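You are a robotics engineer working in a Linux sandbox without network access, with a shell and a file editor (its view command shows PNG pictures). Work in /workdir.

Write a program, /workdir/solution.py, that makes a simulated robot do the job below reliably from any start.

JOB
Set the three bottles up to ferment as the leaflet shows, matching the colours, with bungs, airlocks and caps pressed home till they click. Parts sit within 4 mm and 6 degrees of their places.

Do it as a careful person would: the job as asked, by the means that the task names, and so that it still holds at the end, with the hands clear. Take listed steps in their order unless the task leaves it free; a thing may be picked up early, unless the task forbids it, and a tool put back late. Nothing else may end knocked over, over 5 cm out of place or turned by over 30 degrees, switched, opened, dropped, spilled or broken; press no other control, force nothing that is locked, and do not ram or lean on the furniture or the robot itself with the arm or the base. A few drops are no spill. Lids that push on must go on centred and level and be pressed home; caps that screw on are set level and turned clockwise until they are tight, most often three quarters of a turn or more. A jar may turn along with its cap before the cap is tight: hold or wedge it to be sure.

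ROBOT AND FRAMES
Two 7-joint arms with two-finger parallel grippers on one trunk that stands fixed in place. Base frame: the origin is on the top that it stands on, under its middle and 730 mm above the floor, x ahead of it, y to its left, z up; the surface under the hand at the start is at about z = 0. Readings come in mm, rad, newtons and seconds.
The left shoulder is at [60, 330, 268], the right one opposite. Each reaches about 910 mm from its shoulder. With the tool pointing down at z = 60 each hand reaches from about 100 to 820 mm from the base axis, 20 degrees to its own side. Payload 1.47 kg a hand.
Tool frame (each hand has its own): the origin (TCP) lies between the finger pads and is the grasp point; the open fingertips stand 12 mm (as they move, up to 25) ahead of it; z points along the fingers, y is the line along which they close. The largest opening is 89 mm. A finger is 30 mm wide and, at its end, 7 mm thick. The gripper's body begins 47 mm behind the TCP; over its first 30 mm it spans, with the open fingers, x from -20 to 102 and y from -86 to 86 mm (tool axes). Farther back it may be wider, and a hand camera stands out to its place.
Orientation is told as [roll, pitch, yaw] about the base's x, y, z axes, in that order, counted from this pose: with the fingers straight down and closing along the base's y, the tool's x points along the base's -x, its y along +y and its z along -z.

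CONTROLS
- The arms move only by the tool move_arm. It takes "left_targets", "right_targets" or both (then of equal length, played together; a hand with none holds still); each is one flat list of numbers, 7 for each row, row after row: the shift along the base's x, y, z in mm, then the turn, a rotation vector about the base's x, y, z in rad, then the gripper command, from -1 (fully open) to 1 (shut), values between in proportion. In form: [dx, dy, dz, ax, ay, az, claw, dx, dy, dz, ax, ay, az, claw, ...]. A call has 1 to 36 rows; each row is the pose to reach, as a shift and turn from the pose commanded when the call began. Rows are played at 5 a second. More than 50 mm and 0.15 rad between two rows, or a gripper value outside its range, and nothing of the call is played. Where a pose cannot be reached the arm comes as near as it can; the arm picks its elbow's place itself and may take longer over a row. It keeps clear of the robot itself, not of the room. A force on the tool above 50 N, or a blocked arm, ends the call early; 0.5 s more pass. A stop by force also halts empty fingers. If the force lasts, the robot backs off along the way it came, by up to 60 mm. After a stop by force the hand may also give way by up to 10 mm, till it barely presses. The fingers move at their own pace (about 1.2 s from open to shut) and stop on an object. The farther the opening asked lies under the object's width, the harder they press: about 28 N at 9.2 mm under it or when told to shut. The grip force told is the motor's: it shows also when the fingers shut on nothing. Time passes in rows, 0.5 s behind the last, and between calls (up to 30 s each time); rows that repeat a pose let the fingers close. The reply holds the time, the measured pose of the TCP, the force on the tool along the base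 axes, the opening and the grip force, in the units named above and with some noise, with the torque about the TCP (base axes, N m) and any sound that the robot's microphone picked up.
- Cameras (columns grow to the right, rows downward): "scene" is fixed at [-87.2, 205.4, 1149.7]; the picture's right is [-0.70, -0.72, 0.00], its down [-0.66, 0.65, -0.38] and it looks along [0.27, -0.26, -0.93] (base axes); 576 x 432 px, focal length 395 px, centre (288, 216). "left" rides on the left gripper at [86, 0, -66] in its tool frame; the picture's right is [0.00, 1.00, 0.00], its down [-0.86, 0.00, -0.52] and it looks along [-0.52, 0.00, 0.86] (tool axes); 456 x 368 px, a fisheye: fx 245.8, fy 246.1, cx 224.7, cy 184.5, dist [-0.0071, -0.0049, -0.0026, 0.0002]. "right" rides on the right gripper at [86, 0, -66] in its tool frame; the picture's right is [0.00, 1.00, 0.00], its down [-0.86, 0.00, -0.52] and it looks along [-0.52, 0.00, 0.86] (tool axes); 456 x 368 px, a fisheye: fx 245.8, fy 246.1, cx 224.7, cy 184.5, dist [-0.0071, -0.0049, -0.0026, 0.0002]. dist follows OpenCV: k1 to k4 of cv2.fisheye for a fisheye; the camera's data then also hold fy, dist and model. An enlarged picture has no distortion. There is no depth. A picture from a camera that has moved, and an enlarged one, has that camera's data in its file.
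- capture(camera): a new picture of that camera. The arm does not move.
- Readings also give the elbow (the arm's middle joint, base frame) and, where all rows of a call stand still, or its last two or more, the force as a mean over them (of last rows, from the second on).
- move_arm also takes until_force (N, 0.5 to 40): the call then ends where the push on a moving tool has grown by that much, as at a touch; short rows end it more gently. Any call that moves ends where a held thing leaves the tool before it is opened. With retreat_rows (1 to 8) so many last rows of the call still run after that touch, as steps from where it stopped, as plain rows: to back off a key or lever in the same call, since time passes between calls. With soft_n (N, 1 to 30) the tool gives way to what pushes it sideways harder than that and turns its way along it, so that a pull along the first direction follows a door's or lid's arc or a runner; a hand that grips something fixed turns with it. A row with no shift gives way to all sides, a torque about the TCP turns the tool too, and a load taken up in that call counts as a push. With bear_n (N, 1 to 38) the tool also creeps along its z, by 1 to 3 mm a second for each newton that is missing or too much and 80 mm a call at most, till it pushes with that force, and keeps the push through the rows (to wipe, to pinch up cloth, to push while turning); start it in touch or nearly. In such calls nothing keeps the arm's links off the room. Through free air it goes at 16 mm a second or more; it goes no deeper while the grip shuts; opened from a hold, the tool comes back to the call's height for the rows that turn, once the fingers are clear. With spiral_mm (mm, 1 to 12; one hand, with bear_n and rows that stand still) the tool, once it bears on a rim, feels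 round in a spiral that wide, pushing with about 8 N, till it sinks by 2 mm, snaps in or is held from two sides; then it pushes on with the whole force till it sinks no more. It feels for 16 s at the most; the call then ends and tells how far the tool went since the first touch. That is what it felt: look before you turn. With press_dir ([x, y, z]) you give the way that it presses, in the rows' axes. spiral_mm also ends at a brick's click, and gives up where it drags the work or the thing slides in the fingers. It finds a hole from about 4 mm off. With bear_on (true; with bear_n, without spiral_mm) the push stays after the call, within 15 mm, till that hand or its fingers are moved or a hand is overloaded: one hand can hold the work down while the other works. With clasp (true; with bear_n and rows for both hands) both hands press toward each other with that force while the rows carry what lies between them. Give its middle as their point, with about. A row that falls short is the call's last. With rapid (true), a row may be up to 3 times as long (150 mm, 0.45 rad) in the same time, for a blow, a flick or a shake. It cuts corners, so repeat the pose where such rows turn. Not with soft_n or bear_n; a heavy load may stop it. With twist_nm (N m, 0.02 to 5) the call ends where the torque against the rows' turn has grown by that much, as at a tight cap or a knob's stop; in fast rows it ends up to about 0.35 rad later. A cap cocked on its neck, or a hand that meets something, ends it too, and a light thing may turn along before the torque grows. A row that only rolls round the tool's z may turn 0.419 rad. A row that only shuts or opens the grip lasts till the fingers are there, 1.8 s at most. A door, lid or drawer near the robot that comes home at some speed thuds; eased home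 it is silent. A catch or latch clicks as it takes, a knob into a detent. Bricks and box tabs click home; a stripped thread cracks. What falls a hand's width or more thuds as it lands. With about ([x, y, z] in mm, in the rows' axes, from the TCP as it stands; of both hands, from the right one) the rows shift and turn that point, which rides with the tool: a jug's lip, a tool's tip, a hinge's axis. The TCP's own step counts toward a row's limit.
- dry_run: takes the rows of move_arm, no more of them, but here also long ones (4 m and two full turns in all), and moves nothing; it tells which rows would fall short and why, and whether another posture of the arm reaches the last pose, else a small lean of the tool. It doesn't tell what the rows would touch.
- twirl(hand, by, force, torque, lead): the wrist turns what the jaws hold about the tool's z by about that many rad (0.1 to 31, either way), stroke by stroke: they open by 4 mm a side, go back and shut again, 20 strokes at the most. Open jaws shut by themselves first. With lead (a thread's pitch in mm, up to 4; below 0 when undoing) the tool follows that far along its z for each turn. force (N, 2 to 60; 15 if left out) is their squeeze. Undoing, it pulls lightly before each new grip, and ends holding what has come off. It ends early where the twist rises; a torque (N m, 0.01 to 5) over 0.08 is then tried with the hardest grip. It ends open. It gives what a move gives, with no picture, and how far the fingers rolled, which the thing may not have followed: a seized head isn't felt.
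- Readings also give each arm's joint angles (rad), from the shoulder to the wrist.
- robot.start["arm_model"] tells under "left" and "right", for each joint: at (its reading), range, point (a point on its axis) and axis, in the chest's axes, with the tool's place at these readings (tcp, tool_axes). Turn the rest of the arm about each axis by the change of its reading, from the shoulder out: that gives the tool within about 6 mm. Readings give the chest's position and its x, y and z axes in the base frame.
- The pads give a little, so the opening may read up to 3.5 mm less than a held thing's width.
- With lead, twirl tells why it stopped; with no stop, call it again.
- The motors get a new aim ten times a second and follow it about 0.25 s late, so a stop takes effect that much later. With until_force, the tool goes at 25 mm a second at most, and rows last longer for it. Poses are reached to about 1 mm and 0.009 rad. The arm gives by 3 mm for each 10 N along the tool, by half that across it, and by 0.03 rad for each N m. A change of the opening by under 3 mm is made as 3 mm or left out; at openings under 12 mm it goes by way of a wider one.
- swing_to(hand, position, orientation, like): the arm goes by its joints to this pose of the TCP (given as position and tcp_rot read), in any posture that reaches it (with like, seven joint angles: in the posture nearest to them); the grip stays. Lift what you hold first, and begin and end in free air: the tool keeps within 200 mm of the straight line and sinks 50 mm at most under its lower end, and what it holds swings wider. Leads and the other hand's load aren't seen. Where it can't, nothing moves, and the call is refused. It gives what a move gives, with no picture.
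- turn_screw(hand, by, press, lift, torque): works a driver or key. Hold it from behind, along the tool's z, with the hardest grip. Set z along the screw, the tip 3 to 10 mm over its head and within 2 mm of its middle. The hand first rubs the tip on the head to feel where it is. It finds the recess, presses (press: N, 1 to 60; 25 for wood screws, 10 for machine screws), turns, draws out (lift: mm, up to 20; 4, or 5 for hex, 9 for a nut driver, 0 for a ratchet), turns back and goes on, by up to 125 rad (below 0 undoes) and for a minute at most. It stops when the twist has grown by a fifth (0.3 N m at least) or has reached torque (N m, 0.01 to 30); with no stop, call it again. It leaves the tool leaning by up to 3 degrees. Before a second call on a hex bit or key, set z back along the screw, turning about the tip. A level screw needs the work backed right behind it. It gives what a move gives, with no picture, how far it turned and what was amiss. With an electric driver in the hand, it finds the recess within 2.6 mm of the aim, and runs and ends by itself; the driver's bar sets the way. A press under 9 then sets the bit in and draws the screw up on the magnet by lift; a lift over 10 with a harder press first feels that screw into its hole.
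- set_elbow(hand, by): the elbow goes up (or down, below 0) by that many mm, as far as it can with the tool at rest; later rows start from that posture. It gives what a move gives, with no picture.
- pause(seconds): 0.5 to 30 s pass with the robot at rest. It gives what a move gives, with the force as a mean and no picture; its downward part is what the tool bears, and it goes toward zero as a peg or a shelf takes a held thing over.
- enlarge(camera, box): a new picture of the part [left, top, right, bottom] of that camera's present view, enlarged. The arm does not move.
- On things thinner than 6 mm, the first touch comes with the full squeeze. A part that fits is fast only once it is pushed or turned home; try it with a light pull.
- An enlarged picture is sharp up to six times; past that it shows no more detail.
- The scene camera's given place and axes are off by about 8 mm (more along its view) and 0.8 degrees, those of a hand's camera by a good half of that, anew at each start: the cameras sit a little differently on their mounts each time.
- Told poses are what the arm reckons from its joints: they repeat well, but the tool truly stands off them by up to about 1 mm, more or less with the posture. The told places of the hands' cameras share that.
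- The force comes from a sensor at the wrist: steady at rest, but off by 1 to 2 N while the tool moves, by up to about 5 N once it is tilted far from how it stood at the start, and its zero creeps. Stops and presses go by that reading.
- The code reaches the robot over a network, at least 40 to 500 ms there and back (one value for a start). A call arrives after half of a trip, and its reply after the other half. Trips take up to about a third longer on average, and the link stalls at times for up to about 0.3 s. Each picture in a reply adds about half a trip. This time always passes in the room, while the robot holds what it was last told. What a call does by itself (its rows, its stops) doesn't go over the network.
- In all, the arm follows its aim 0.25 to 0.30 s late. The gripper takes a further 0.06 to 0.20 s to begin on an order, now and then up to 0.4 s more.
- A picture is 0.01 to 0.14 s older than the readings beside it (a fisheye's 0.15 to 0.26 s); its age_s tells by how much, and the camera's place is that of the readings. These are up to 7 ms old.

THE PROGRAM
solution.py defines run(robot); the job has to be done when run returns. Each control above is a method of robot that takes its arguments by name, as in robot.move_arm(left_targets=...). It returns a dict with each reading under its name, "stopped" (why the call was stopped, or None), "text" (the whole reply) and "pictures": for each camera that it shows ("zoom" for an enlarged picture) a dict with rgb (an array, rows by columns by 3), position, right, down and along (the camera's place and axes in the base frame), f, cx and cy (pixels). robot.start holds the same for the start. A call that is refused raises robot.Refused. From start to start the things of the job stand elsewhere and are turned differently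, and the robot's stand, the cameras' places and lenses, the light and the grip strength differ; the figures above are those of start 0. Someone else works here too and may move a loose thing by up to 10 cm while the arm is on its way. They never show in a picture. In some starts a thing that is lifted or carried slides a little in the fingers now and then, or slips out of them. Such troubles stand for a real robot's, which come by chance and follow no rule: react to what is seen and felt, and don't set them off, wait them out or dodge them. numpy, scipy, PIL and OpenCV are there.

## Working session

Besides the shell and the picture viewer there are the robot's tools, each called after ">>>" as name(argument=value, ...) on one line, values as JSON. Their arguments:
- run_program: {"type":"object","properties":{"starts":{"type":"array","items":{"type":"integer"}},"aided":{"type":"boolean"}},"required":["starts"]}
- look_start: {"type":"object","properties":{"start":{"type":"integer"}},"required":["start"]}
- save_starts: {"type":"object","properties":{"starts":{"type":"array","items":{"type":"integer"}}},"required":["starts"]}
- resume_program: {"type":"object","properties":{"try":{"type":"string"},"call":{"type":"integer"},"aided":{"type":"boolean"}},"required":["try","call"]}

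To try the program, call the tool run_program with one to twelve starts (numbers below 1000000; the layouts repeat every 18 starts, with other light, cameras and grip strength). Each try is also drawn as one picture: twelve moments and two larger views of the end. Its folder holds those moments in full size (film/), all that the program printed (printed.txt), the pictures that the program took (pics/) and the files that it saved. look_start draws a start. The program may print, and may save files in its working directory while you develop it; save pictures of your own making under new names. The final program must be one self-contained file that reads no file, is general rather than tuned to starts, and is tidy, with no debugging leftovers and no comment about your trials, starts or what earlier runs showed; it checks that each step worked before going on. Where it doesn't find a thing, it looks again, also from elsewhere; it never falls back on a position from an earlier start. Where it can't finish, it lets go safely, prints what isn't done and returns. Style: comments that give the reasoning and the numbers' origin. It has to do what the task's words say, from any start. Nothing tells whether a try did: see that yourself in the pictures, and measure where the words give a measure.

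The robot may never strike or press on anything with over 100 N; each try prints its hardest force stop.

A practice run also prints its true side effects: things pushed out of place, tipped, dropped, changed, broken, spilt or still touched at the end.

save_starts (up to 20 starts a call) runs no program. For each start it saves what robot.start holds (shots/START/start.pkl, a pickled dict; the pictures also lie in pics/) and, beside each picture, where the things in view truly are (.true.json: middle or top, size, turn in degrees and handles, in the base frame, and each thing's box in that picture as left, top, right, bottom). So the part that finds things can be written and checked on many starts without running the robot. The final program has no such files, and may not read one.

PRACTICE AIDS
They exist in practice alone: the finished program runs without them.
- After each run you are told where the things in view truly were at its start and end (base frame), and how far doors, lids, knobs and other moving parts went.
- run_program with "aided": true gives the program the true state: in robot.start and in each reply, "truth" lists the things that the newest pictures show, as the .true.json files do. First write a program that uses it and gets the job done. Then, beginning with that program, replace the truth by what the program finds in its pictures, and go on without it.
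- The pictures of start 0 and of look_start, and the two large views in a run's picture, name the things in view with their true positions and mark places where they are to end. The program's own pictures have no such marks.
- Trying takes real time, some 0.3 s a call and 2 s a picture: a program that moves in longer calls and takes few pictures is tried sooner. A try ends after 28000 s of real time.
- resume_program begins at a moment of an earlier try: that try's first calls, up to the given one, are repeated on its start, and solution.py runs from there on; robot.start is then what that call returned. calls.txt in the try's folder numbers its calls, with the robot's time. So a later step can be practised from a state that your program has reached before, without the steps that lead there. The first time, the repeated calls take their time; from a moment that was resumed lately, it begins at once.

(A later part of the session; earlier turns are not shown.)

```bash
cd /workdir; cat src/a_base.py src/b_things.py
```

```text
"""Set three bottles up to ferment, in the leaflet's order.

The hand cameras survey the top and are calibrated on the tray's rings. Every part is a
solid of revolution, so it is found by its colour in several views and then measured by
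fitting its outline. Each part is picked with a grasp that a clearance model allows,
measured again in the fingers together with its seat, lowered till it touches, and, if it
is a push fit, pressed with the fingertips till it clicks.

Lengths are in mm, forces in N, angles in rad unless degrees are named. Sizes of things
were measured in enlarged pictures; sizes of the hand come from its description and from
pictures that one hand took of the other.
"""
from contextlib import suppress
from dataclasses import dataclass, field, replace
from functools import cached_property, lru_cache
from itertools import permutations, product

import cv2
import numpy as np
from scipy.spatial.transform import Rotation

UP = np.array([0.0, 0.0, 1.0])
DEGREE = np.pi / 180


class Mishap(Exception):
    """A step did not work; the top has to be looked at again before going on."""


class Blocked(Mishap):
    """An arm could not go where it was to go; nothing on the top has changed."""


# ---------------------------------------------------------------------------- geometry

def length(v):
    return np.sqrt(np.einsum("...i,...i", v, v))


def unit(v):
    return v / np.maximum(length(v), 1e-9)[..., None]


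def wrap(angle):
    return (angle + np.pi) % (2 * np.pi) - np.pi


def turn(vector):
    """The rotation matrix of a rotation vector."""
    return Rotation.from_rotvec(vector).as_matrix()


def turn_between(a, b):
    """The rotation vector that takes the axes a to the axes b."""
    return Rotation.from_matrix(b @ np.swapaxes(a, -1, -2)).as_rotvec()


def angle_between(a, b):
    return np.arccos(np.clip(np.sum(a * b, axis=-1), -1, 1))


def level(heading):
    """The level unit vector with this heading."""
    return np.stack([np.cos(heading), np.sin(heading), np.zeros_like(heading)], -1)


def heading_of(v):
    return np.arctan2(v[..., 1], v[..., 0])


def axes_round(axis):
    """Some right-handed axes, as columns, whose z is the given axis."""
    x = unit(np.cross(axis, UP if abs(axis[2]) < 0.9 else [0.0, 1.0, 0.0]))
    return np.column_stack([x, np.cross(axis, x), axis])


def tool_axes(heading, tilt):
    """Tool axes, as columns, with the fingers closing along a level line.

    The camera sits on the side that heading names. With tilt 0 the fingers point down;
    above 0 they lean toward that side, which lifts the camera.
    """
    heading, tilt = np.broadcast_arrays(np.asarray(heading, float), np.asarray(tilt, float))
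    side, cos, sin = level(heading), np.cos(tilt)[..., None], np.sin(tilt)[..., None]
    x, z = side * cos + UP * sin, side * sin - UP * cos
    return np.stack([x, np.cross(z, x), z], -1)


def heading_and_tilt(axes):
    """The inverse of tool_axes."""
    heading = heading_of(axes[..., 1]) + np.pi / 2
    return wrap(heading), np.arctan2(np.sum(axes[..., 2] * level(heading), -1), -axes[..., 2, 2])


def grid(*values):
    """All combinations of the values, one flat array for each."""
    return [a.ravel() for a in np.meshgrid(*values, indexing="ij")]


# ---------------------------------------------------------------------------- the things

class Shape:
    """A solid of revolution round z, given by its profile of (radius, height) corners."""

    def __init__(self, *corners):
        self.profile = np.array(corners, float)
        self.radius, self.length = self.profile.max(0)
        self.sides = np.roll(self.profile, -1, 0) - self.profile
        self.normals = unit(self.sides[:, ::-1] * [1, -1])
        # A raster of the section, four cells a mm and shrunk by one, tells what is inside.
        raster = np.zeros((int(self.length * 4) + 17, int(self.radius * 4) + 9), np.uint8)
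        cv2.fillPoly(raster, [np.int32((self.profile + [0, 2]) * 64)], 1, shift=4)
        self.raster = cv2.erode(raster, np.ones((3, 3), np.uint8))

    def contains(self, points):
        rows, columns = self.raster.shape
        row = np.clip(np.round((points[..., 2] + 2) * 4), 0, rows - 1)
        column = np.minimum(np.round(np.hypot(points[..., 0], points[..., 1]) * 4), columns - 1)
        return self.raster[row.astype(int), column.astype(int)] > 0

    def outline(self, eye, gap=1.5):
        """Points and normals of the outline that is seen from the eye, in the shape's frame."""
        out, bearing = np.hypot(*eye[:2]), heading_of(eye)
        found = []  # rows of radius, height, angle, radial normal, axial normal
        for i, (corner, side, normal) in enumerate(zip(self.profile, self.sides, self.normals)):
            if corner[0] > 0:  # a corner shows where just one of its two faces is in view
                angle = np.linspace(0, 2 * np.pi, int(6.3 * corner[0] / gap) + 4, endpoint=False)
                sight = np.column_stack([out * np.cos(angle - bearing), 0 * angle + eye[2]])
                before, after = (sight - corner) @ self.normals[i - 1], (sight - corner) @ normal
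                shown = before * after < 0
                mixed = np.outer(abs(after), self.normals[i - 1]) + np.outer(abs(before), normal)
                found.append(np.column_stack([np.tile(corner, (len(angle), 1)), angle,
                                              unit(mixed)])[shown])
            if abs(normal[0]) > 1e-6 and corner[0] + side[0] / 2 > 0:  # a flank turns away
                cos = (corner[0] - normal[1] * (eye[2] - corner[1]) / normal[0]) / (out + 1e-6)
                if abs(cos) < 1:
                    seen_length = np.linalg.norm(side) * out / np.hypot(out, eye[2] - corner[1])
                    count = int(seen_length / gap) + 1
                    share, sign = grid((np.arange(count) + 0.5) / count, [-1, 1])
                    found.append(np.column_stack([corner + np.outer(share, side),
                                                  bearing + sign * np.arccos(cos),
                                                  np.tile(normal, (2 * count, 1))]))
        radius, height, angle, radial, axial = np.vstack(found).T
        points = level(angle) * radius[:, None] + np.outer(height, UP)
        normals = level(angle) * radial[:, None] + np.outer(axial, UP)
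        size = np.hypot(2 * self.radius, self.length)
        rays = points[:, None] + unit(eye - points)[:, None] * np.arange(-size, size, 2)[:, None]
        free = ~self.contains(rays).any(1)
        return points[free], normals[free]


class Panel:
    """A flat rectangle that reaches along z from the middle of its bottom edge."""

    def __init__(self, width, height):
        self.radius, self.length = width / 2, height

    def outline(self, eye, gap):
        x = np.arange(-self.radius, self.radius, 3 * gap)
        z, side = grid(np.arange(0, self.length, 3 * gap), [-1, 1])
        normals = np.vstack([np.outer(0 * x - 1, UP), np.outer(side, [1, 0, 0])])
        return np.column_stack([np.append(x, side * self.radius), np.zeros(len(normals)),
                                np.append(0 * x, z)]), normals


def turned(*corners):
    """A solid shape from its outer corners, bottom first."""
    return Shape((0, corners[0][1]), *corners, (0, corners[-1][1]))


@dataclass(eq=False)
class Kind:
    name: str
    family: str
    shape: Shape
    cue: str           # its colour
    rim: str           # what marks its outline: its colour, "white" or "glass" (any edge)
    drums: tuple       # (radius, from, to) of cylinders that enclose it
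    showy: tuple = ()  # the stretch of its axis that has the colour
    grips: tuple = ()  # (radius, height, how far the fingertips reach past), the best first


def bottle_kind(wine, neck):
    # The glass is frosted, so the wine's colour shows best round its surface. A bottle is
    # taken by its neck; one that has fallen over, round its centre of mass.
    shape = turned((31, 0), (31, 95), (26.7, 111), (neck, 128), (neck, 150))
    return Kind(f"{wine} bottle", "bottle", shape, wine, "glass",
                ((31, 0, 113), (26, 113, 125), (neck, 125, 150)), (74, 98),
                ((neck, 141, 9), (31, 62, 11), (31, 72, 9), (31, 52, 9)))


def bung_kind(colour, head):
    shape = turned((head - 4.5, 0), (head - 3.2, 5), (head - 3.2, 14), (head, 14), (head, 29.3),
                   (head - 0.7, 30))
    return Kind(f"{colour} bung", "bung", shape, colour, colour,
                ((head - 3.2, 0, 14), (head, 14, 30)), (0, 30),
                ((head, 22, 6), (head - 3.2, 8, 4)))


# The leaflet's colours, from the tray's left end to its right.
COLOURS = ("purple", "yellow", "green")
BOTTLES = [bottle_kind("plum", 19), bottle_kind("cider", 16.7), bottle_kind("gooseberry", 14.8)]
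BUNGS = [bung_kind("purple", 19), bung_kind("yellow", 17), bung_kind("green", 15)]
AIRLOCK = Kind("airlock", "airlock",
               turned((2.6, 0), (4.3, 3), (4.3, 22), (12, 22), (16, 26), (16, 77)),
               "white", "white", ((4.3, 0, 22), (16, 22, 77)), (22, 77),
               (*((16, height, 7) for height in (60, 50, 69, 40, 32)), (4.3, 5, 5)))
FLOAT = Kind("float", "float", turned((11, 0), (11, 46.3), (10.3, 47)), "blue", "blue",
             ((11, 0, 47),), (0, 47), ((11, 42, 5), (11, 23.5, 6), (11, 5, 5)))
CAP = Kind("cap", "cap", turned((19.3, 0), (19.3, 14.3), (18.6, 15)), "red", "red",
           ((19.3, 0, 15),), (0, 15), ((19.3, 7.5, 4.5),))
THERMOMETER = Kind("thermometer", "thermometer",
                   turned((3, 0), (5, 3), (5, 125), (7, 125), (7, 143)), "white", "glass",
                   ((5, 0, 125), (7, 125, 143)), (30, 121), ((7, 135, 7), (5, 95, 3)))
HOLLOW = (FLOAT, CAP)  # their outline is the same either way up
SLENDER = (AIRLOCK, THERMOMETER)  # they can't stand on their lower ends
RINGS = [Kind(f"{colour} ring", "ring",
              Shape((32.1, 0), (37.9, 0), (37.9, 25), (35.1, 25), (32.1, 22)), colour, colour,
              ((37.9, 0, 25),)) for colour in COLOURS]
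# Only the socket's top face shines; its side looks like the wood.
SOCKET = Kind("socket", "socket", Shape((7.4, 0), (10.6, 0), (10.6, 0.2), (7.4, 0.2)),
              "yellow", "glass", ((10.6, -34, 0),))
LEAFLET = Kind("leaflet", "leaflet", Panel(420, 297), "white", "white", ((210, 0, 297),))

TRAY_TOP = 18.0
RING_PITCH = 105.0
SOCKET_TOP = 52.0


@dataclass
class Seat:
    """Heights of a part's bottom end on its way into its place."""
    entry: float    # where it would stand on the rim, if it missed the hole
    release: float  # where it is let go
    home: float
    tolerance: float  # how far off the middle its chamfers still lead it in
    clicks: bool = False


# A push fit rests 1 to 2 mm over its home. The fingers cannot follow a float into the
# airlock, so it sinks the last 15 mm by itself.
SEATS = {"bottle": Seat(43, 18, 18, 3), "bung": Seat(168, 155, 154, 1.5, True),
         "airlock": Seat(184, 163, 162, 2.5, True), "float": Seat(239, 204, 189, 2),
         "cap": Seat(239, 232, 230, 1, True), "thermometer": Seat(SOCKET_TOP, 18, 18, 2)}


@dataclass(eq=False)
class Part:
    """A thing of some kind: the middle of its bottom end, and its axis toward the top end."""
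    kind: Kind
    origin: np.ndarray
    axis: np.ndarray = field(default_factory=UP.copy)
    vetted: bool = False  # it is known not to be in the way of the steps before its own
    detours: int = 0      # how often it has been moved aside
    pressed: bool = False  # it has clicked
    presses: int = 0

    def at(self, height):
        return self.origin + self.axis * height

    @property
    def middle(self):
        return self.at(self.kind.shape.length / 2)

    @property
    def heights(self):
        """Those of its lowest and its highest point."""
        spread = np.sqrt(max(0, 1 - self.axis[2] ** 2))
        ends = [self.at(height)[2] + side * radius * spread for radius, *span in self.kind.drums
                for height in span for side in (-1, 1)]
        return min(ends), max(ends)

    def take_pose(self, other):
        self.origin, self.axis = other.origin, other.axis

    def moved(self, shift=(0, 0, 0), twist=(0, 0, 0)):
        """The same thing shifted, and turned round its middle."""
        axis = turn(twist) @ self.axis
        origin = self.middle + shift - axis * self.kind.shape.length / 2
        return replace(self, origin=origin, axis=axis)

    def into(self, position, axes):
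        """The same thing as told in a tool's frame."""
        return replace(self, origin=(self.origin - position) @ axes, axis=self.axis @ axes)

    def out_of(self, position, axes):
        """The inverse of into."""
        return replace(self, origin=position + axes @ self.origin, axis=axes @ self.axis)

    def balls(self, margin):
        """Balls round its drums, for a thing that is carried."""
        out = []
        for radius, low, high in self.kind.drums:
            inset = min(radius * 0.6, (high - low) / 2)
            out += balls_on_line(self.at(low + inset), self.at(high - inset), radius, margin)
        return np.array(out)
```

```bash
cd /workdir; cat src/c_view.py src/d_arm.py
```

```text
# ---------------------------------------------------------------------------- pictures

# Hue, its spread (degrees) and the least saturation of each colour, once the picture has
# been divided by the grey of the bare top.
HUES = {"purple": (288, 22, 0.25), "yellow": (46, 9, 0.5), "green": (116, 24, 0.25),
        "red": (6, 8, 0.3), "blue": (209, 14, 0.25), "wood": (24, 8, 0.35),
        "plum": (338, 22, 0.15), "cider": (40, 7, 0.35), "gooseberry": (79, 14, 0.28)}
FAR = 1e4
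COARSE = 4  # pixels to a cell of a picture's map of what hides what


def ramp(value, low, high):
    return np.clip((value - low) / (high - low), 0, 1)


def sample(image, pixels):
    """An image's values at many places, interpolated."""
    flat = np.float32(pixels).reshape(-1, 2)
    padded = np.zeros((-(-len(flat) // 1024) * 1024 or 1024, 2), np.float32)
    padded[:len(flat)] = flat
    out = cv2.remap(image, padded.reshape(-1, 1024, 2), None, cv2.INTER_LINEAR,
                    borderMode=cv2.BORDER_REPLICATE)
    return out.reshape(len(padded), -1)[:len(flat)].reshape(pixels.shape[:-1] + image.shape[2:])


class View:
    """A picture of a hand's camera (a fisheye) or an enlarged part of one (a pinhole)."""

    def __init__(self, picture, arm, robot_balls=None):
        self.rgb, self.arm, self.robot_balls = picture["rgb"], arm, robot_balls
        self.size = np.array(self.rgb.shape[1::-1])
        self.told_place = np.array(picture["position"], float)
        u, _, vt = np.linalg.svd(np.array([picture[k] for k in ("right", "down", "along")]).T)
        self.told_axes = u @ vt
        self.focal = np.array([picture["f"], picture.get("fy", picture["f"])])
        self.centre = np.array([picture["cx"], picture["cy"]]) - 0.5
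        self.bend = [*picture["dist"][::-1], 1] if picture.get("model") == "fisheye" else None
        self.maps, self.depth = {}, None
        self.remount(arm.mount)

    def remount(self, mount):
        self.eye = self.told_place + self.told_axes @ mount[:3]
        self.axes = self.told_axes @ turn(mount[3:])

    def project(self, points):
        seen = (points - self.eye) @ self.axes
        if self.bend is None:
            return self.centre + self.focal * seen[..., :2] / np.maximum(seen[..., 2:], 1e-3)
        out = np.maximum(np.hypot(seen[..., :1], seen[..., 1:2]), 1e-9)
        angle = np.minimum(np.arctan2(out, seen[..., 2:]), 1.5)  # far outside the picture
        return self.centre + self.focal * seen[..., :2] / out * angle * np.polyval(self.bend,
                                                                                   angle ** 2)

    def holds(self, pixels, border=0):
        return ((pixels >= border) & (pixels <= self.size - 1 - border)).all(-1)

    @cached_property
    def image(self):
        """The picture with the bare top at 1, which takes out the light's level and cast."""
        return cv2.GaussianBlur(np.float32(self.rgb / self.arm.grey), (0, 0), 0.8)

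    @cached_property
    def grain(self):
        """The usual change of colour over two pixels, in the picture's middle."""
        middle = self.image[40:-40:2, 40:-40]
        return np.median(length(middle[:, 2:] - middle[:, :-2])) + 0.002

    def cue(self, name):
        """How much each pixel looks like this, from 0 to 1."""
        if name not in self.maps:
            hue, saturation, value = cv2.split(cv2.cvtColor(self.image, cv2.COLOR_RGB2HSV))
            if name == "light":
                self.maps[name] = self.image.min(2)
            elif name == "white":
                lightness = value / self.top_light(saturation, value)
                self.maps[name] = ramp(lightness, 1.05, 1.3) * ramp(saturation, 0.36, 0.2)
            else:
                middle, spread, least = HUES[name]
                off = np.abs((hue - middle + 180) % 360 - 180)
                self.maps[name] = (ramp(off, 1.4 * spread, 0.8 * spread)
                                   * ramp(saturation, 0.6 * least, 1.2 * least))
        return self.maps[name]

    def top_light(self, saturation, value):
        """The brightness of the bare top round each pixel; it varies by a third over the top."""
        saturation, value = saturation[::COARSE, ::COARSE], value[::COARSE, ::COARSE]
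        blur = min(50 * self.focal[0] / self.eye[2] / COARSE, 40)  # 50 mm on the top
        bare = np.float32((saturation < 0.14) & (value > 0.6) & (self.depth > FAR / 2))
        light = value
        for _ in range(4):  # white things count less in each round
            dimmed = np.minimum(value, 1.08 * light)
            light = ((cv2.GaussianBlur(dimmed * bare, (0, 0), blur) + 0.002)
                     / (cv2.GaussianBlur(bare, (0, 0), blur) + 0.002))
        return cv2.resize(light, tuple(self.size))

    def rays(self):
        """The direction of each cell of COARSE pixels."""
        cells = np.dstack(np.meshgrid(*[np.arange(0, n, COARSE) for n in self.size]))
        flat = (cells - self.centre) / self.focal
        out = np.maximum(np.linalg.norm(flat, axis=2, keepdims=True), 1e-9)
        angle = np.arctan(out) if self.bend is None else out / np.polyval(self.bend, out ** 2)
        return np.dstack([flat / out * np.sin(angle), np.cos(angle)]) @ self.axes.T

    def screen(self, balls, boxes=()):
        """Note how far each ray gets before it meets the robot or one of these things."""
        rays = np.float32(self.rays())
        balls = np.vstack([self.robot_balls, *balls])
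        offsets, radii = balls[:, :3] - self.eye, balls[:, 3] + np.minimum(balls[:, 4], 6)
        distances = np.linalg.norm(offsets, axis=1)
        self.depth = np.full(rays.shape[:2], FAR, np.float32)
        self.maps.pop("white", None)
        for offset, radius, distance in zip(np.float32(offsets), radii, distances):
            if distance > radius + 18:  # nearer ones are the camera's own housing
                self.depth[(rays @ offset > np.sqrt(distance ** 2 - radius ** 2))
                           & (self.depth > distance)] = distance
        for box in boxes:
            start, way = (self.eye - box.centre) @ box.axes, rays @ box.axes + 1e-9
            sides = np.stack([(-start - box.half) / way, (-start + box.half) / way])
            near, far = sides.min(0).max(2), sides.max(0).min(2)
            self.depth = np.float32(np.where((near < far) & (near > 0),
                                             np.minimum(near, self.depth), self.depth))
        if self.bend is not None:  # the fisheye's corners are black
            self.depth[rays @ self.axes[:, 2] < np.cos(58 * DEGREE)] = 0

    def shows(self, points, pixels, beyond=0):
        """Which points lie in the picture with nothing before them, nor so far beyond."""
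        shown = self.holds(pixels, 4)
        if self.depth is not None:
            column, row = np.int32(pixels[shown] / COARSE + 0.5).T
            distance = np.linalg.norm(points[shown] - self.eye, axis=-1)
            shown[shown] = self.depth[row, column] > distance + beyond
        return shown

    def edges(self, points, normals, cue, reach):
        """Look for an edge within reach (mm) across each point of an outline.

        The cue tells which edges count: where a colour ends, where it gets darker outward
        ("white"), the outermost of those ("clear"), or any ("glass").

        Gives the edge's pixel, the picture's direction across it divided by the pixels per
        mm, and a weight from 0 (no edge) to 1.
        """
        pixels = self.project(points)
        tangents = unit(np.cross(normals, points - self.eye))
        along = unit(self.project(points + 0.1 * tangents) - pixels)
        across = along[:, ::-1] * [1, -1]
        scale = np.sum((self.project(points + 0.1 * normals) - pixels) * across, 1) * 10
        across, scale = across * np.sign(scale)[:, None], np.maximum(np.abs(scale), 1e-3)
        half = int(np.ceil(reach * np.median(scale))) + 4
        offsets = np.arange(-half, half + 1)
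        line = pixels[:, None] + across[:, None] * offsets[:, None]
        colours = sum(sample(self.image, line + along[:, None] * a) for a in (-1.5, 0, 1.5)) / 3
        strength = np.linalg.norm(colours[:, 4:-2] - colours[:, 2:-4], axis=2)
        if cue in ("white", "clear"):
            light = colours.min(2)
            strength = np.maximum(light[:, 2:-4] - light[:, 4:-2], 0)
        elif cue != "glass":  # a change of colour counts only where the thing's own colour ends
            own = sample(self.cue(cue), line)
            strength = strength * np.maximum(own[:, :-6] - own[:, 6:], 0)
        offsets = offsets[3:-3]
        appeal = strength * np.exp(-(offsets / half) ** 2)
        if cue == "clear":  # a clear wall has two edges, and the outer one may be the fainter
            crest = strength >= cv2.dilate(strength, np.ones((1, 3), np.uint8))
            appeal = np.minimum(strength, 0.05) * crest * np.exp(-(offsets / half - 0.6) ** 2)
        best = appeal.argmax(1).clip(1, len(offsets) - 2)
        left, peak, right = (strength[np.arange(len(points)), best + k] for k in (-1, 0, 1))
        fine = np.clip((left - right) / np.minimum(2 * (left - 2 * peak + right), -1e-9), -0.5, 0.5)
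        # Grain alone peaks at twice its median; the faintest edges of glass reach four times.
        weight = ramp(peak / self.grain, 2.2, 5) if cue == "glass" else ramp(peak, 0, 0.08)
        return pixels + across * (offsets[best] + fine)[:, None], across / scale[:, None], weight


def top_grey(views):
    """The colour of the bare top: the median over the middle of the work place."""
    x, y = grid(np.arange(150, 600, 10), np.arange(-350, 550, 10))
    colours = []
    for view in views:
        pixels = view.project(np.column_stack([x, y, 0 * x]))
        colours.append(sample(view.rgb, pixels[view.holds(pixels, 40)]))
    return np.median(np.vstack(colours), 0)


def adjust(misses, weights, state, spread, tolerance):
    """One robust Gauss-Newton step; the state is drawn to 0 with the given spreads."""
    miss = misses(state)
    slope = np.column_stack([(misses(state + 1e-3 * step) - miss) * 1e3
                             for step in np.diag(spread)])
    change = np.zeros(len(state))
    for _ in range(6):
        weight = weights / (1 + ((miss + slope @ change) / tolerance) ** 2) ** 2
        change = np.linalg.solve(slope.T @ (slope * weight[:, None]) + np.eye(len(state)),
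                                 -slope.T @ (weight * miss) - state / spread)
    return state + change * spread


def sight_outline(part, view, reach, cue=None):
    """The part's outline in its own frame, and the edges that the view shows along it."""
    axes = axes_round(part.axis)
    gap = max(1.5, 1.5 * np.linalg.norm(view.eye - part.middle) / view.focal[0])
    points, normals = part.kind.shape.outline((view.eye - part.origin) @ axes, gap)
    points, normals = part.origin + points @ axes.T, normals @ axes.T
    shown = view.shows(points, view.project(points))
    if shown.sum() < 5:
        return None
    return (points[shown], *view.edges(points[shown], normals[shown], cue or part.kind.rim, reach))


def fit(part, views, shift, twist=0.0, reaches=(4, 2, 1), cue=None, axes=np.eye(3)):
    """Move a part so that its outline lies on the edges in the views.

    shift (mm) and twist (rad) tell how far off it may be along and round the given axes.
    Gives the part, and the share of its outline that lies on an edge.
    """
    spread = np.concatenate([np.ones(3) * shift, np.ones(3) * twist]) + 1e-6
    state, middle = np.zeros(6), part.middle

    def misses(state):
        rotation, centre = turn(axes @ state[3:]), middle + axes @ state[:3]
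        return np.hstack([np.sum((view.project(centre + arms @ rotation.T) - pixels) * across, 1)
                          for view, arms, pixels, across, _ in seen])

    for reach in reaches:
        now, seen = part.moved(axes @ state[:3], axes @ state[3:]), []
        for view in views:
            if sighting := sight_outline(now, view, reach, cue):
                points, *edges = sighting
                seen.append((view, (points - now.middle) @ turn(axes @ state[3:]), *edges))
        if not seen:
            return part, 0.0
        weights = np.concatenate([s[-1] for s in seen])
        # Half a pixel is as near as an edge can be told; the model's own error is 0.3 mm.
        pixel = np.linalg.norm(np.vstack([s[3] for s in seen]), axis=1)
        state = adjust(misses, weights, state, spread, np.maximum(0.3 + pixel / 2, reach / 3))
    support = np.mean(weights / (1 + (misses(state) / (0.6 + pixel / 2)) ** 4))
    return part.moved(axes @ state[:3], axes @ state[3:]), support


def fit_mount(views, ring):
    """Fit the camera's mount and a ring's place to views from several sides and heights.

    Gives the mount, and the median distance of the edges from the outline.
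    """
    start = views[0].arm.mount

    def misses(state):
        for view in views:
            view.remount(start + state[:6])
        return np.concatenate([np.sum((view.project(points + state[6:]) - pixels) * across, 1)
                               for view, points, pixels, across, _ in seen])

    spread = np.array([5] * 3 + [DEGREE] * 3 + [8, 8, 0.01])
    state = np.zeros(len(spread))
    for reach in (10, 8, 6, 4, 3, 2, 1, 1):
        seen = []
        for view in views:
            view.remount(start + state[:6])
            if sighting := sight_outline(ring.moved(state[6:]), view, reach):
                seen.append((view, sighting[0] - state[6:], *sighting[1:]))
        weights = np.concatenate([s[-1] for s in seen])
        state = adjust(misses, weights, state, spread, max(0.25, reach / 4))
    return start + state[:6], np.median(np.abs(misses(state))[weights > 0.5])


# ---------------------------------------------------------------------------- the arms

FULL_OPENING = 89.0
CAMERA = np.array([86.0, 0.0, -66.0])   # in the tool frame
REST_AXES = np.diag([-1.0, 1.0, -1.0])  # the tool's axes at roll = pitch = yaw = 0


def fingertip(opening):
    """How far the tips stand ahead of the TCP: 12 when open, more as the 55 mm links swing."""
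    return np.sqrt(55 ** 2 - (opening / 2 - 9) ** 2) - 30


def balls_in_box(low, high, radius, margin):
    """Balls (x, y, z, radius, margin) that fill the skin of a box."""
    spans = [np.linspace(a + radius, b - radius, int(np.ceil((b - a) / radius / 1.6 - 0.25)))
             if b - a > 2 * radius else np.array([(a + b) / 2]) for a, b in zip(low, high)]
    centres = np.column_stack(grid(*spans))
    skin = ((centres == centres.min(0)) | (centres == centres.max(0))).any(1)
    return [(*centre, radius, margin) for centre in centres[skin]]


def balls_on_line(start, end, radius, margin):
    count = int(np.linalg.norm(np.subtract(end, start)) / radius) + 2
    return [(*centre, radius, margin) for centre in np.linspace(start, end, count)]


# The margin that each ball wants round it grows with the distance from the fingertips,
# as does the error of its place. Housing, plug, camera and wrist, in the tool frame:
HAND_BODY = np.array(
    balls_in_box((-21, -50, -110), (30, 50, -47), 13, 7)
    + balls_in_box((-34, -46, -150), (36, 46, -100), 17, 8)
    + balls_in_box((-56, -17, -116), (-30, 17, -79), 10, 7)
    + balls_in_box((76, -15, -89), (106, 15, -55), 10, 6)
    + balls_on_line((40, 0, -112), (85, 0, -85), 11, 6)
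    + balls_on_line((0, 0, -160), (0, 0, -255), 43, 10))
# A finger from its pad's tip: a plate 30 wide and 7 thick, a boss behind it, and the links.
FINGER = np.array(
    balls_in_box((-15, 0, -37), (15, 7, 0), 3.5, 1)
    + balls_on_line((0, 7, -16), (0, 9, -40), 7, 1.5)
    + balls_on_line((0, 16, -42), (0, 38, -74), 11, 4))


def finger_balls(opening):
    """Both fingers at one opening, or at each of many."""
    shift = np.stack(np.broadcast_arrays(0, opening / 2, fingertip(opening), 0, 0), -1)
    one = FINGER + shift[..., None, :]
    return np.concatenate([one, one * [1, -1, 1, 1, 1]], -2)


def hand_balls(opening):
    return np.vstack([finger_balls(opening), HAND_BODY])


def carried(balls, position, axes):
    """Balls of the tool frame at many poses: an array (pose, ball, 5)."""
    out = np.array(np.broadcast_to(balls, (len(position), *balls.shape[-2:])))
    out[..., :3] = position[:, None] + balls[..., :3] @ np.swapaxes(axes, 1, 2)
    return out


class Chain:
    """The kinematics of one arm, from the model that the robot tells, for many postures."""

    def __init__(self, start, hand):
        model = start["arm_model"][hand]
        chest, axes = np.array(start["chest position"]), np.array(start["chest axes"])
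        self.zero = np.array(model["at"])
        self.limits = np.array(model["range"])
        self.points = chest + np.array(model["point"]) @ axes
        self.directions = unit(np.array(model["axis"]) @ axes)
        self.tcp = chest + np.array(model["tcp"]) @ axes
        self.axes = (np.array(model["tool_axes"]) @ axes).T
        self.shoulder = self.points[0]
        self.foot = self.shoulder * [1, 1, 0]

    def forward(self, q):
        """TCP, tool axes, and each joint's point and direction."""
        rotation, shift = np.tile(np.eye(3), (len(q), 1, 1)), np.zeros((len(q), 3))
        points, directions = [], []
        for point, direction, angle in zip(self.points, self.directions, (q - self.zero).T):
            points.append(rotation @ point + shift)
            directions.append(rotation @ direction)
            rotation = rotation @ turn(angle[:, None] * direction)
            shift = points[-1] - rotation @ point
        return (rotation @ self.tcp + shift, rotation @ self.axes,
                np.stack(points, 1), np.stack(directions, 1))

    def _improve(self, q, position, axes, free, spin):
        """One damped least-squares step; 300 mm of shift count as much as 1 rad."""
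        tcp, now, points, directions = self.forward(q)
        rolls, z = directions, now[:, None, :, 2]
        if spin:
            miss = turn_between(now, axes)
        else:
            miss = np.cross(now[..., 2], axes[..., 2])
            rolls = directions - z * np.sum(directions * z, -1, keepdims=True)
        miss = np.hstack([(position - tcp) / 300, miss])
        slope = np.concatenate([np.cross(directions, tcp[:, None] - points) / 300, rolls], 2)
        slope = slope * np.array(free)[:, None]
        gram = np.swapaxes(slope, 1, 2) @ slope + 3e-4 * np.eye(6)
        step = (slope @ np.linalg.solve(gram, miss[..., None]))[..., 0]
        step /= np.maximum(1, np.abs(step).max(1, keepdims=True) / 0.4)
        return q + step, np.linalg.norm(miss, axis=1) < 0.005

    def solve(self, position, axes):
        """The postures with the elbow straight up (third joint at 0), and which are valid."""
        wrist = position - 250 * axes[..., 2] - self.shoulder
        q = np.tile([0.0, 0.0, 0.0, 2.0, 0.0, 1.1, 0.0], (len(position), 1))
        q[:, 0] = heading_of(wrist) * np.sign(self.directions[0, 2])
        for _ in range(18):
            q, reached = self._improve(q, position, axes, [1, 1, 0, 1, 1, 1, 0], False)
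        _, now, _, directions = self.forward(q)
        q[:, 6] = np.sum(turn_between(now, axes) * directions[:, 6], 1)
        q[:, 4] = wrap(q[:, 4])
        return q, reached & self.allows(q)

    def follow(self, q, position, axes):
        """The postures after a short straight move: the arm changes its joints least."""
        for _ in range(5):
            q, reached = self._improve(q, position, axes, [1] * 7, True)
        return q, reached & self.allows(q)

    def allows(self, q):
        """Clear of the joints' limits, and of full stretch, which the elbow has at 0.35 rad."""
        inside = (q > self.limits[:, 0] + 0.1) & (q < self.limits[:, 1] - 0.1)
        return inside.all(1) & (q[:, 3] > 0.7)

    def strain(self, q):
        """A cost for postures near those bounds, where corrections may no longer fit in."""
        slack = np.minimum(q - self.limits[:, 0], self.limits[:, 1] - q).min(1)
        return 6 * np.maximum(0.45 - slack, 0) + 6 * np.maximum(1.2 - q[:, 3], 0)

    def link_balls(self, q):
        """Upper arm, forearm and wrist: an array (posture, ball, 5).

        The links are about 46 mm in radius, and step aside at the shoulder, the elbow and
        the wrist, along those joints' axes.
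        """
        _, _, points, directions = self.forward(q)
        mirror = np.sign(self.directions[0, 2])
        shoulder, top, elbow, wrist, flange = (points[:, i] for i in (0, 2, 3, 4, 6))
        upper, fore = directions[:, 2] * mirror, directions[:, 4] * mirror
        aside = [directions[:, i] * mirror * step for i, step in ((1, 85), (3, -80), (5, -68))]
        corners = [shoulder, shoulder + aside[0], shoulder + aside[0] + 110 * upper,
                   top - 130 * upper, top - 40 * upper, elbow, elbow + aside[1],
                   wrist - 280 * fore + aside[1], wrist - 260 * fore, wrist - 180 * fore,
                   wrist - 110 * fore, wrist - 70 * fore + aside[2], wrist + aside[2], wrist,
                   flange]
        centres = [c for a, b in zip(corners, corners[1:]) for c in (a, (a + b) / 2)]
        return np.dstack([np.stack(centres, 1), np.tile([48.0, 12.0], (len(q), len(centres), 1))])


class Link:
    """The robot, with its last readings and the sounds heard since they were last cleared."""

    def __init__(self, robot):
        self.robot, self.readings, self.sounds = robot, dict(robot.start), []

    def call(self, control, **arguments):
        try:
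            reply = getattr(self.robot, control)(**arguments)
        except self.robot.Refused as refusal:
            raise Blocked(f"{control} was refused: {refusal}") from None
        self.readings.update(reply)
        if reply.get("heard"):
            self.sounds.append(str(reply["heard"]))
        return reply

    def clicked(self):
        return any(word in sound for sound in self.sounds for word in ("snap", "click"))


class Arm:
    """One arm with its hand and camera.

    Rows count from the commanded pose, round which the measured one plays by 0.6 mm, so
    the commanded pose is kept here.
    """

    def __init__(self, link, name):
        self.link, self.name = link, name
        self.chain = Chain(link.robot.start, name)
        self.position, self.axes = self.measured()
        self.asked_opening = FULL_OPENING
        self.mount = np.zeros(6)  # the camera's error: shift and turn in its own axes
        self.grey = None          # the colour of the bare top in this camera
        self.load = None          # the part in the fingers, in the tool frame
        self.parked = None        # the posture in which it waits for the other arm
        self.way_out = None       # the height from which it has come down to a place
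        self.still = False
        self.first_picture, self.first_pose = link.robot.start["pictures"][name], self.measured()

    def reading(self, key):
        return np.array(self.link.readings[f"{self.name}_{key}"], float)

    @property
    def posture(self):
        return self.reading("joint angles")

    @property
    def opening(self):
        return float(self.reading("width"))

    def measured(self):
        rotation = Rotation.from_euler("xyz", self.reading("tcp_rot")).as_matrix()
        return self.reading("position"), rotation @ REST_AXES

    def carried(self):
        """The load in the base frame."""
        return self.load.out_of(*self.measured())

    def camera(self):
        """The data that a picture taken now would come with."""
        (position, axes), (first_position, first_axes) = self.measured(), self.first_pose
        rotation, first = axes @ first_axes.T, self.first_picture
        return {**first, **{key: rotation @ first[key] for key in ("right", "down", "along")},
                "position": position + rotation @ (first["position"] - first_position)}

    def rows(self, position, axes, step, hold):
        shift, twist = position - self.position, turn_between(self.axes, axes)
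        count = int(max(np.linalg.norm(shift) / step, np.linalg.norm(twist) / 0.13)) + 1
        claw = float(np.clip(1 - 2 * self.asked_opening / FULL_OPENING, -1, 1))
        shares = [(i + 1) / count for i in range(count)] + [1] * hold
        return [float(v) for share in shares for v in (*shift * share, *twist * share, claw)]

    def move(self, position, axes=None, step=40, hold=0, until_force=None):
        """Go straight to a pose. With until_force, tells whether it ended at a touch."""
        axes = self.axes if axes is None else axes
        step = max(step, length(position - self.position) / 32)  # 36 rows at most
        arguments = {f"{self.name}_targets": self.rows(position, axes, step, hold)}
        if until_force:
            arguments["until_force"] = until_force
        touched = self.arrive(self.link.call("move_arm", **arguments), position, axes, until_force)
        self.still = hold > 1 and not touched
        return touched

    def arrive(self, reply, position, axes, guarded=False):
        """Where the tool stops or falls short, the commanded pose is the one that it got to."""
        stop, self.still = reply["stopped"], False
        if stop and not guarded:
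            self.link.call("pause", seconds=0.5)  # at full speed it overshoots, and comes back
            self.position, self.axes = self.measured()
            raise Mishap(str(stop).split(";")[0])
        there, its_axes = self.measured()
        short = length(there - position) > 10 or length(turn_between(its_axes, axes)) > 0.1
        self.position, self.axes = (there, its_axes) if stop or short else (position, axes)
        if short and not stop:
            raise Blocked(f"the {self.name} arm fell short of a pose")
        return bool(stop)

    def settle(self):
        """Let the arm be still for longer than a picture's age."""
        if not self.still:
            self.move(self.position, hold=0)
            self.still = True

    def set_opening(self, opening):
        if opening != self.asked_opening:
            self.asked_opening = opening
            self.move(self.position)

    def swing(self, q, halvings=2):
        """Go to a posture by the joints, which leaves no doubt about elbow and wrist.

        A swing that is refused, as too wide or too near the robot, is made in halves. A
        quarter of one is so short that a straight move takes the same path.
        """
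        position, axes = (a[0] for a in self.chain.forward(q[None])[:2])
        angles = Rotation.from_matrix(axes @ REST_AXES).as_euler("xyz")
        try:
            reply = self.link.call("swing_to", hand=self.name, position=position.tolist(),
                                   orientation=angles.tolist(), like=q.tolist())
        except Blocked:
            if halvings:
                self.swing((self.posture + q) / 2, halvings - 1)
                self.swing(q, halvings - 1)
            else:
                self.move(position, axes, step=20)
        else:
            self.arrive(reply, position, axes)

    def balls(self):
        """The whole arm as it stands, without its load."""
        position, axes = self.measured()
        hand = carried(hand_balls(self.opening), position[None], axes[None])
        return np.vstack([hand[0], self.chain.link_balls(self.posture[None])[0]])
```

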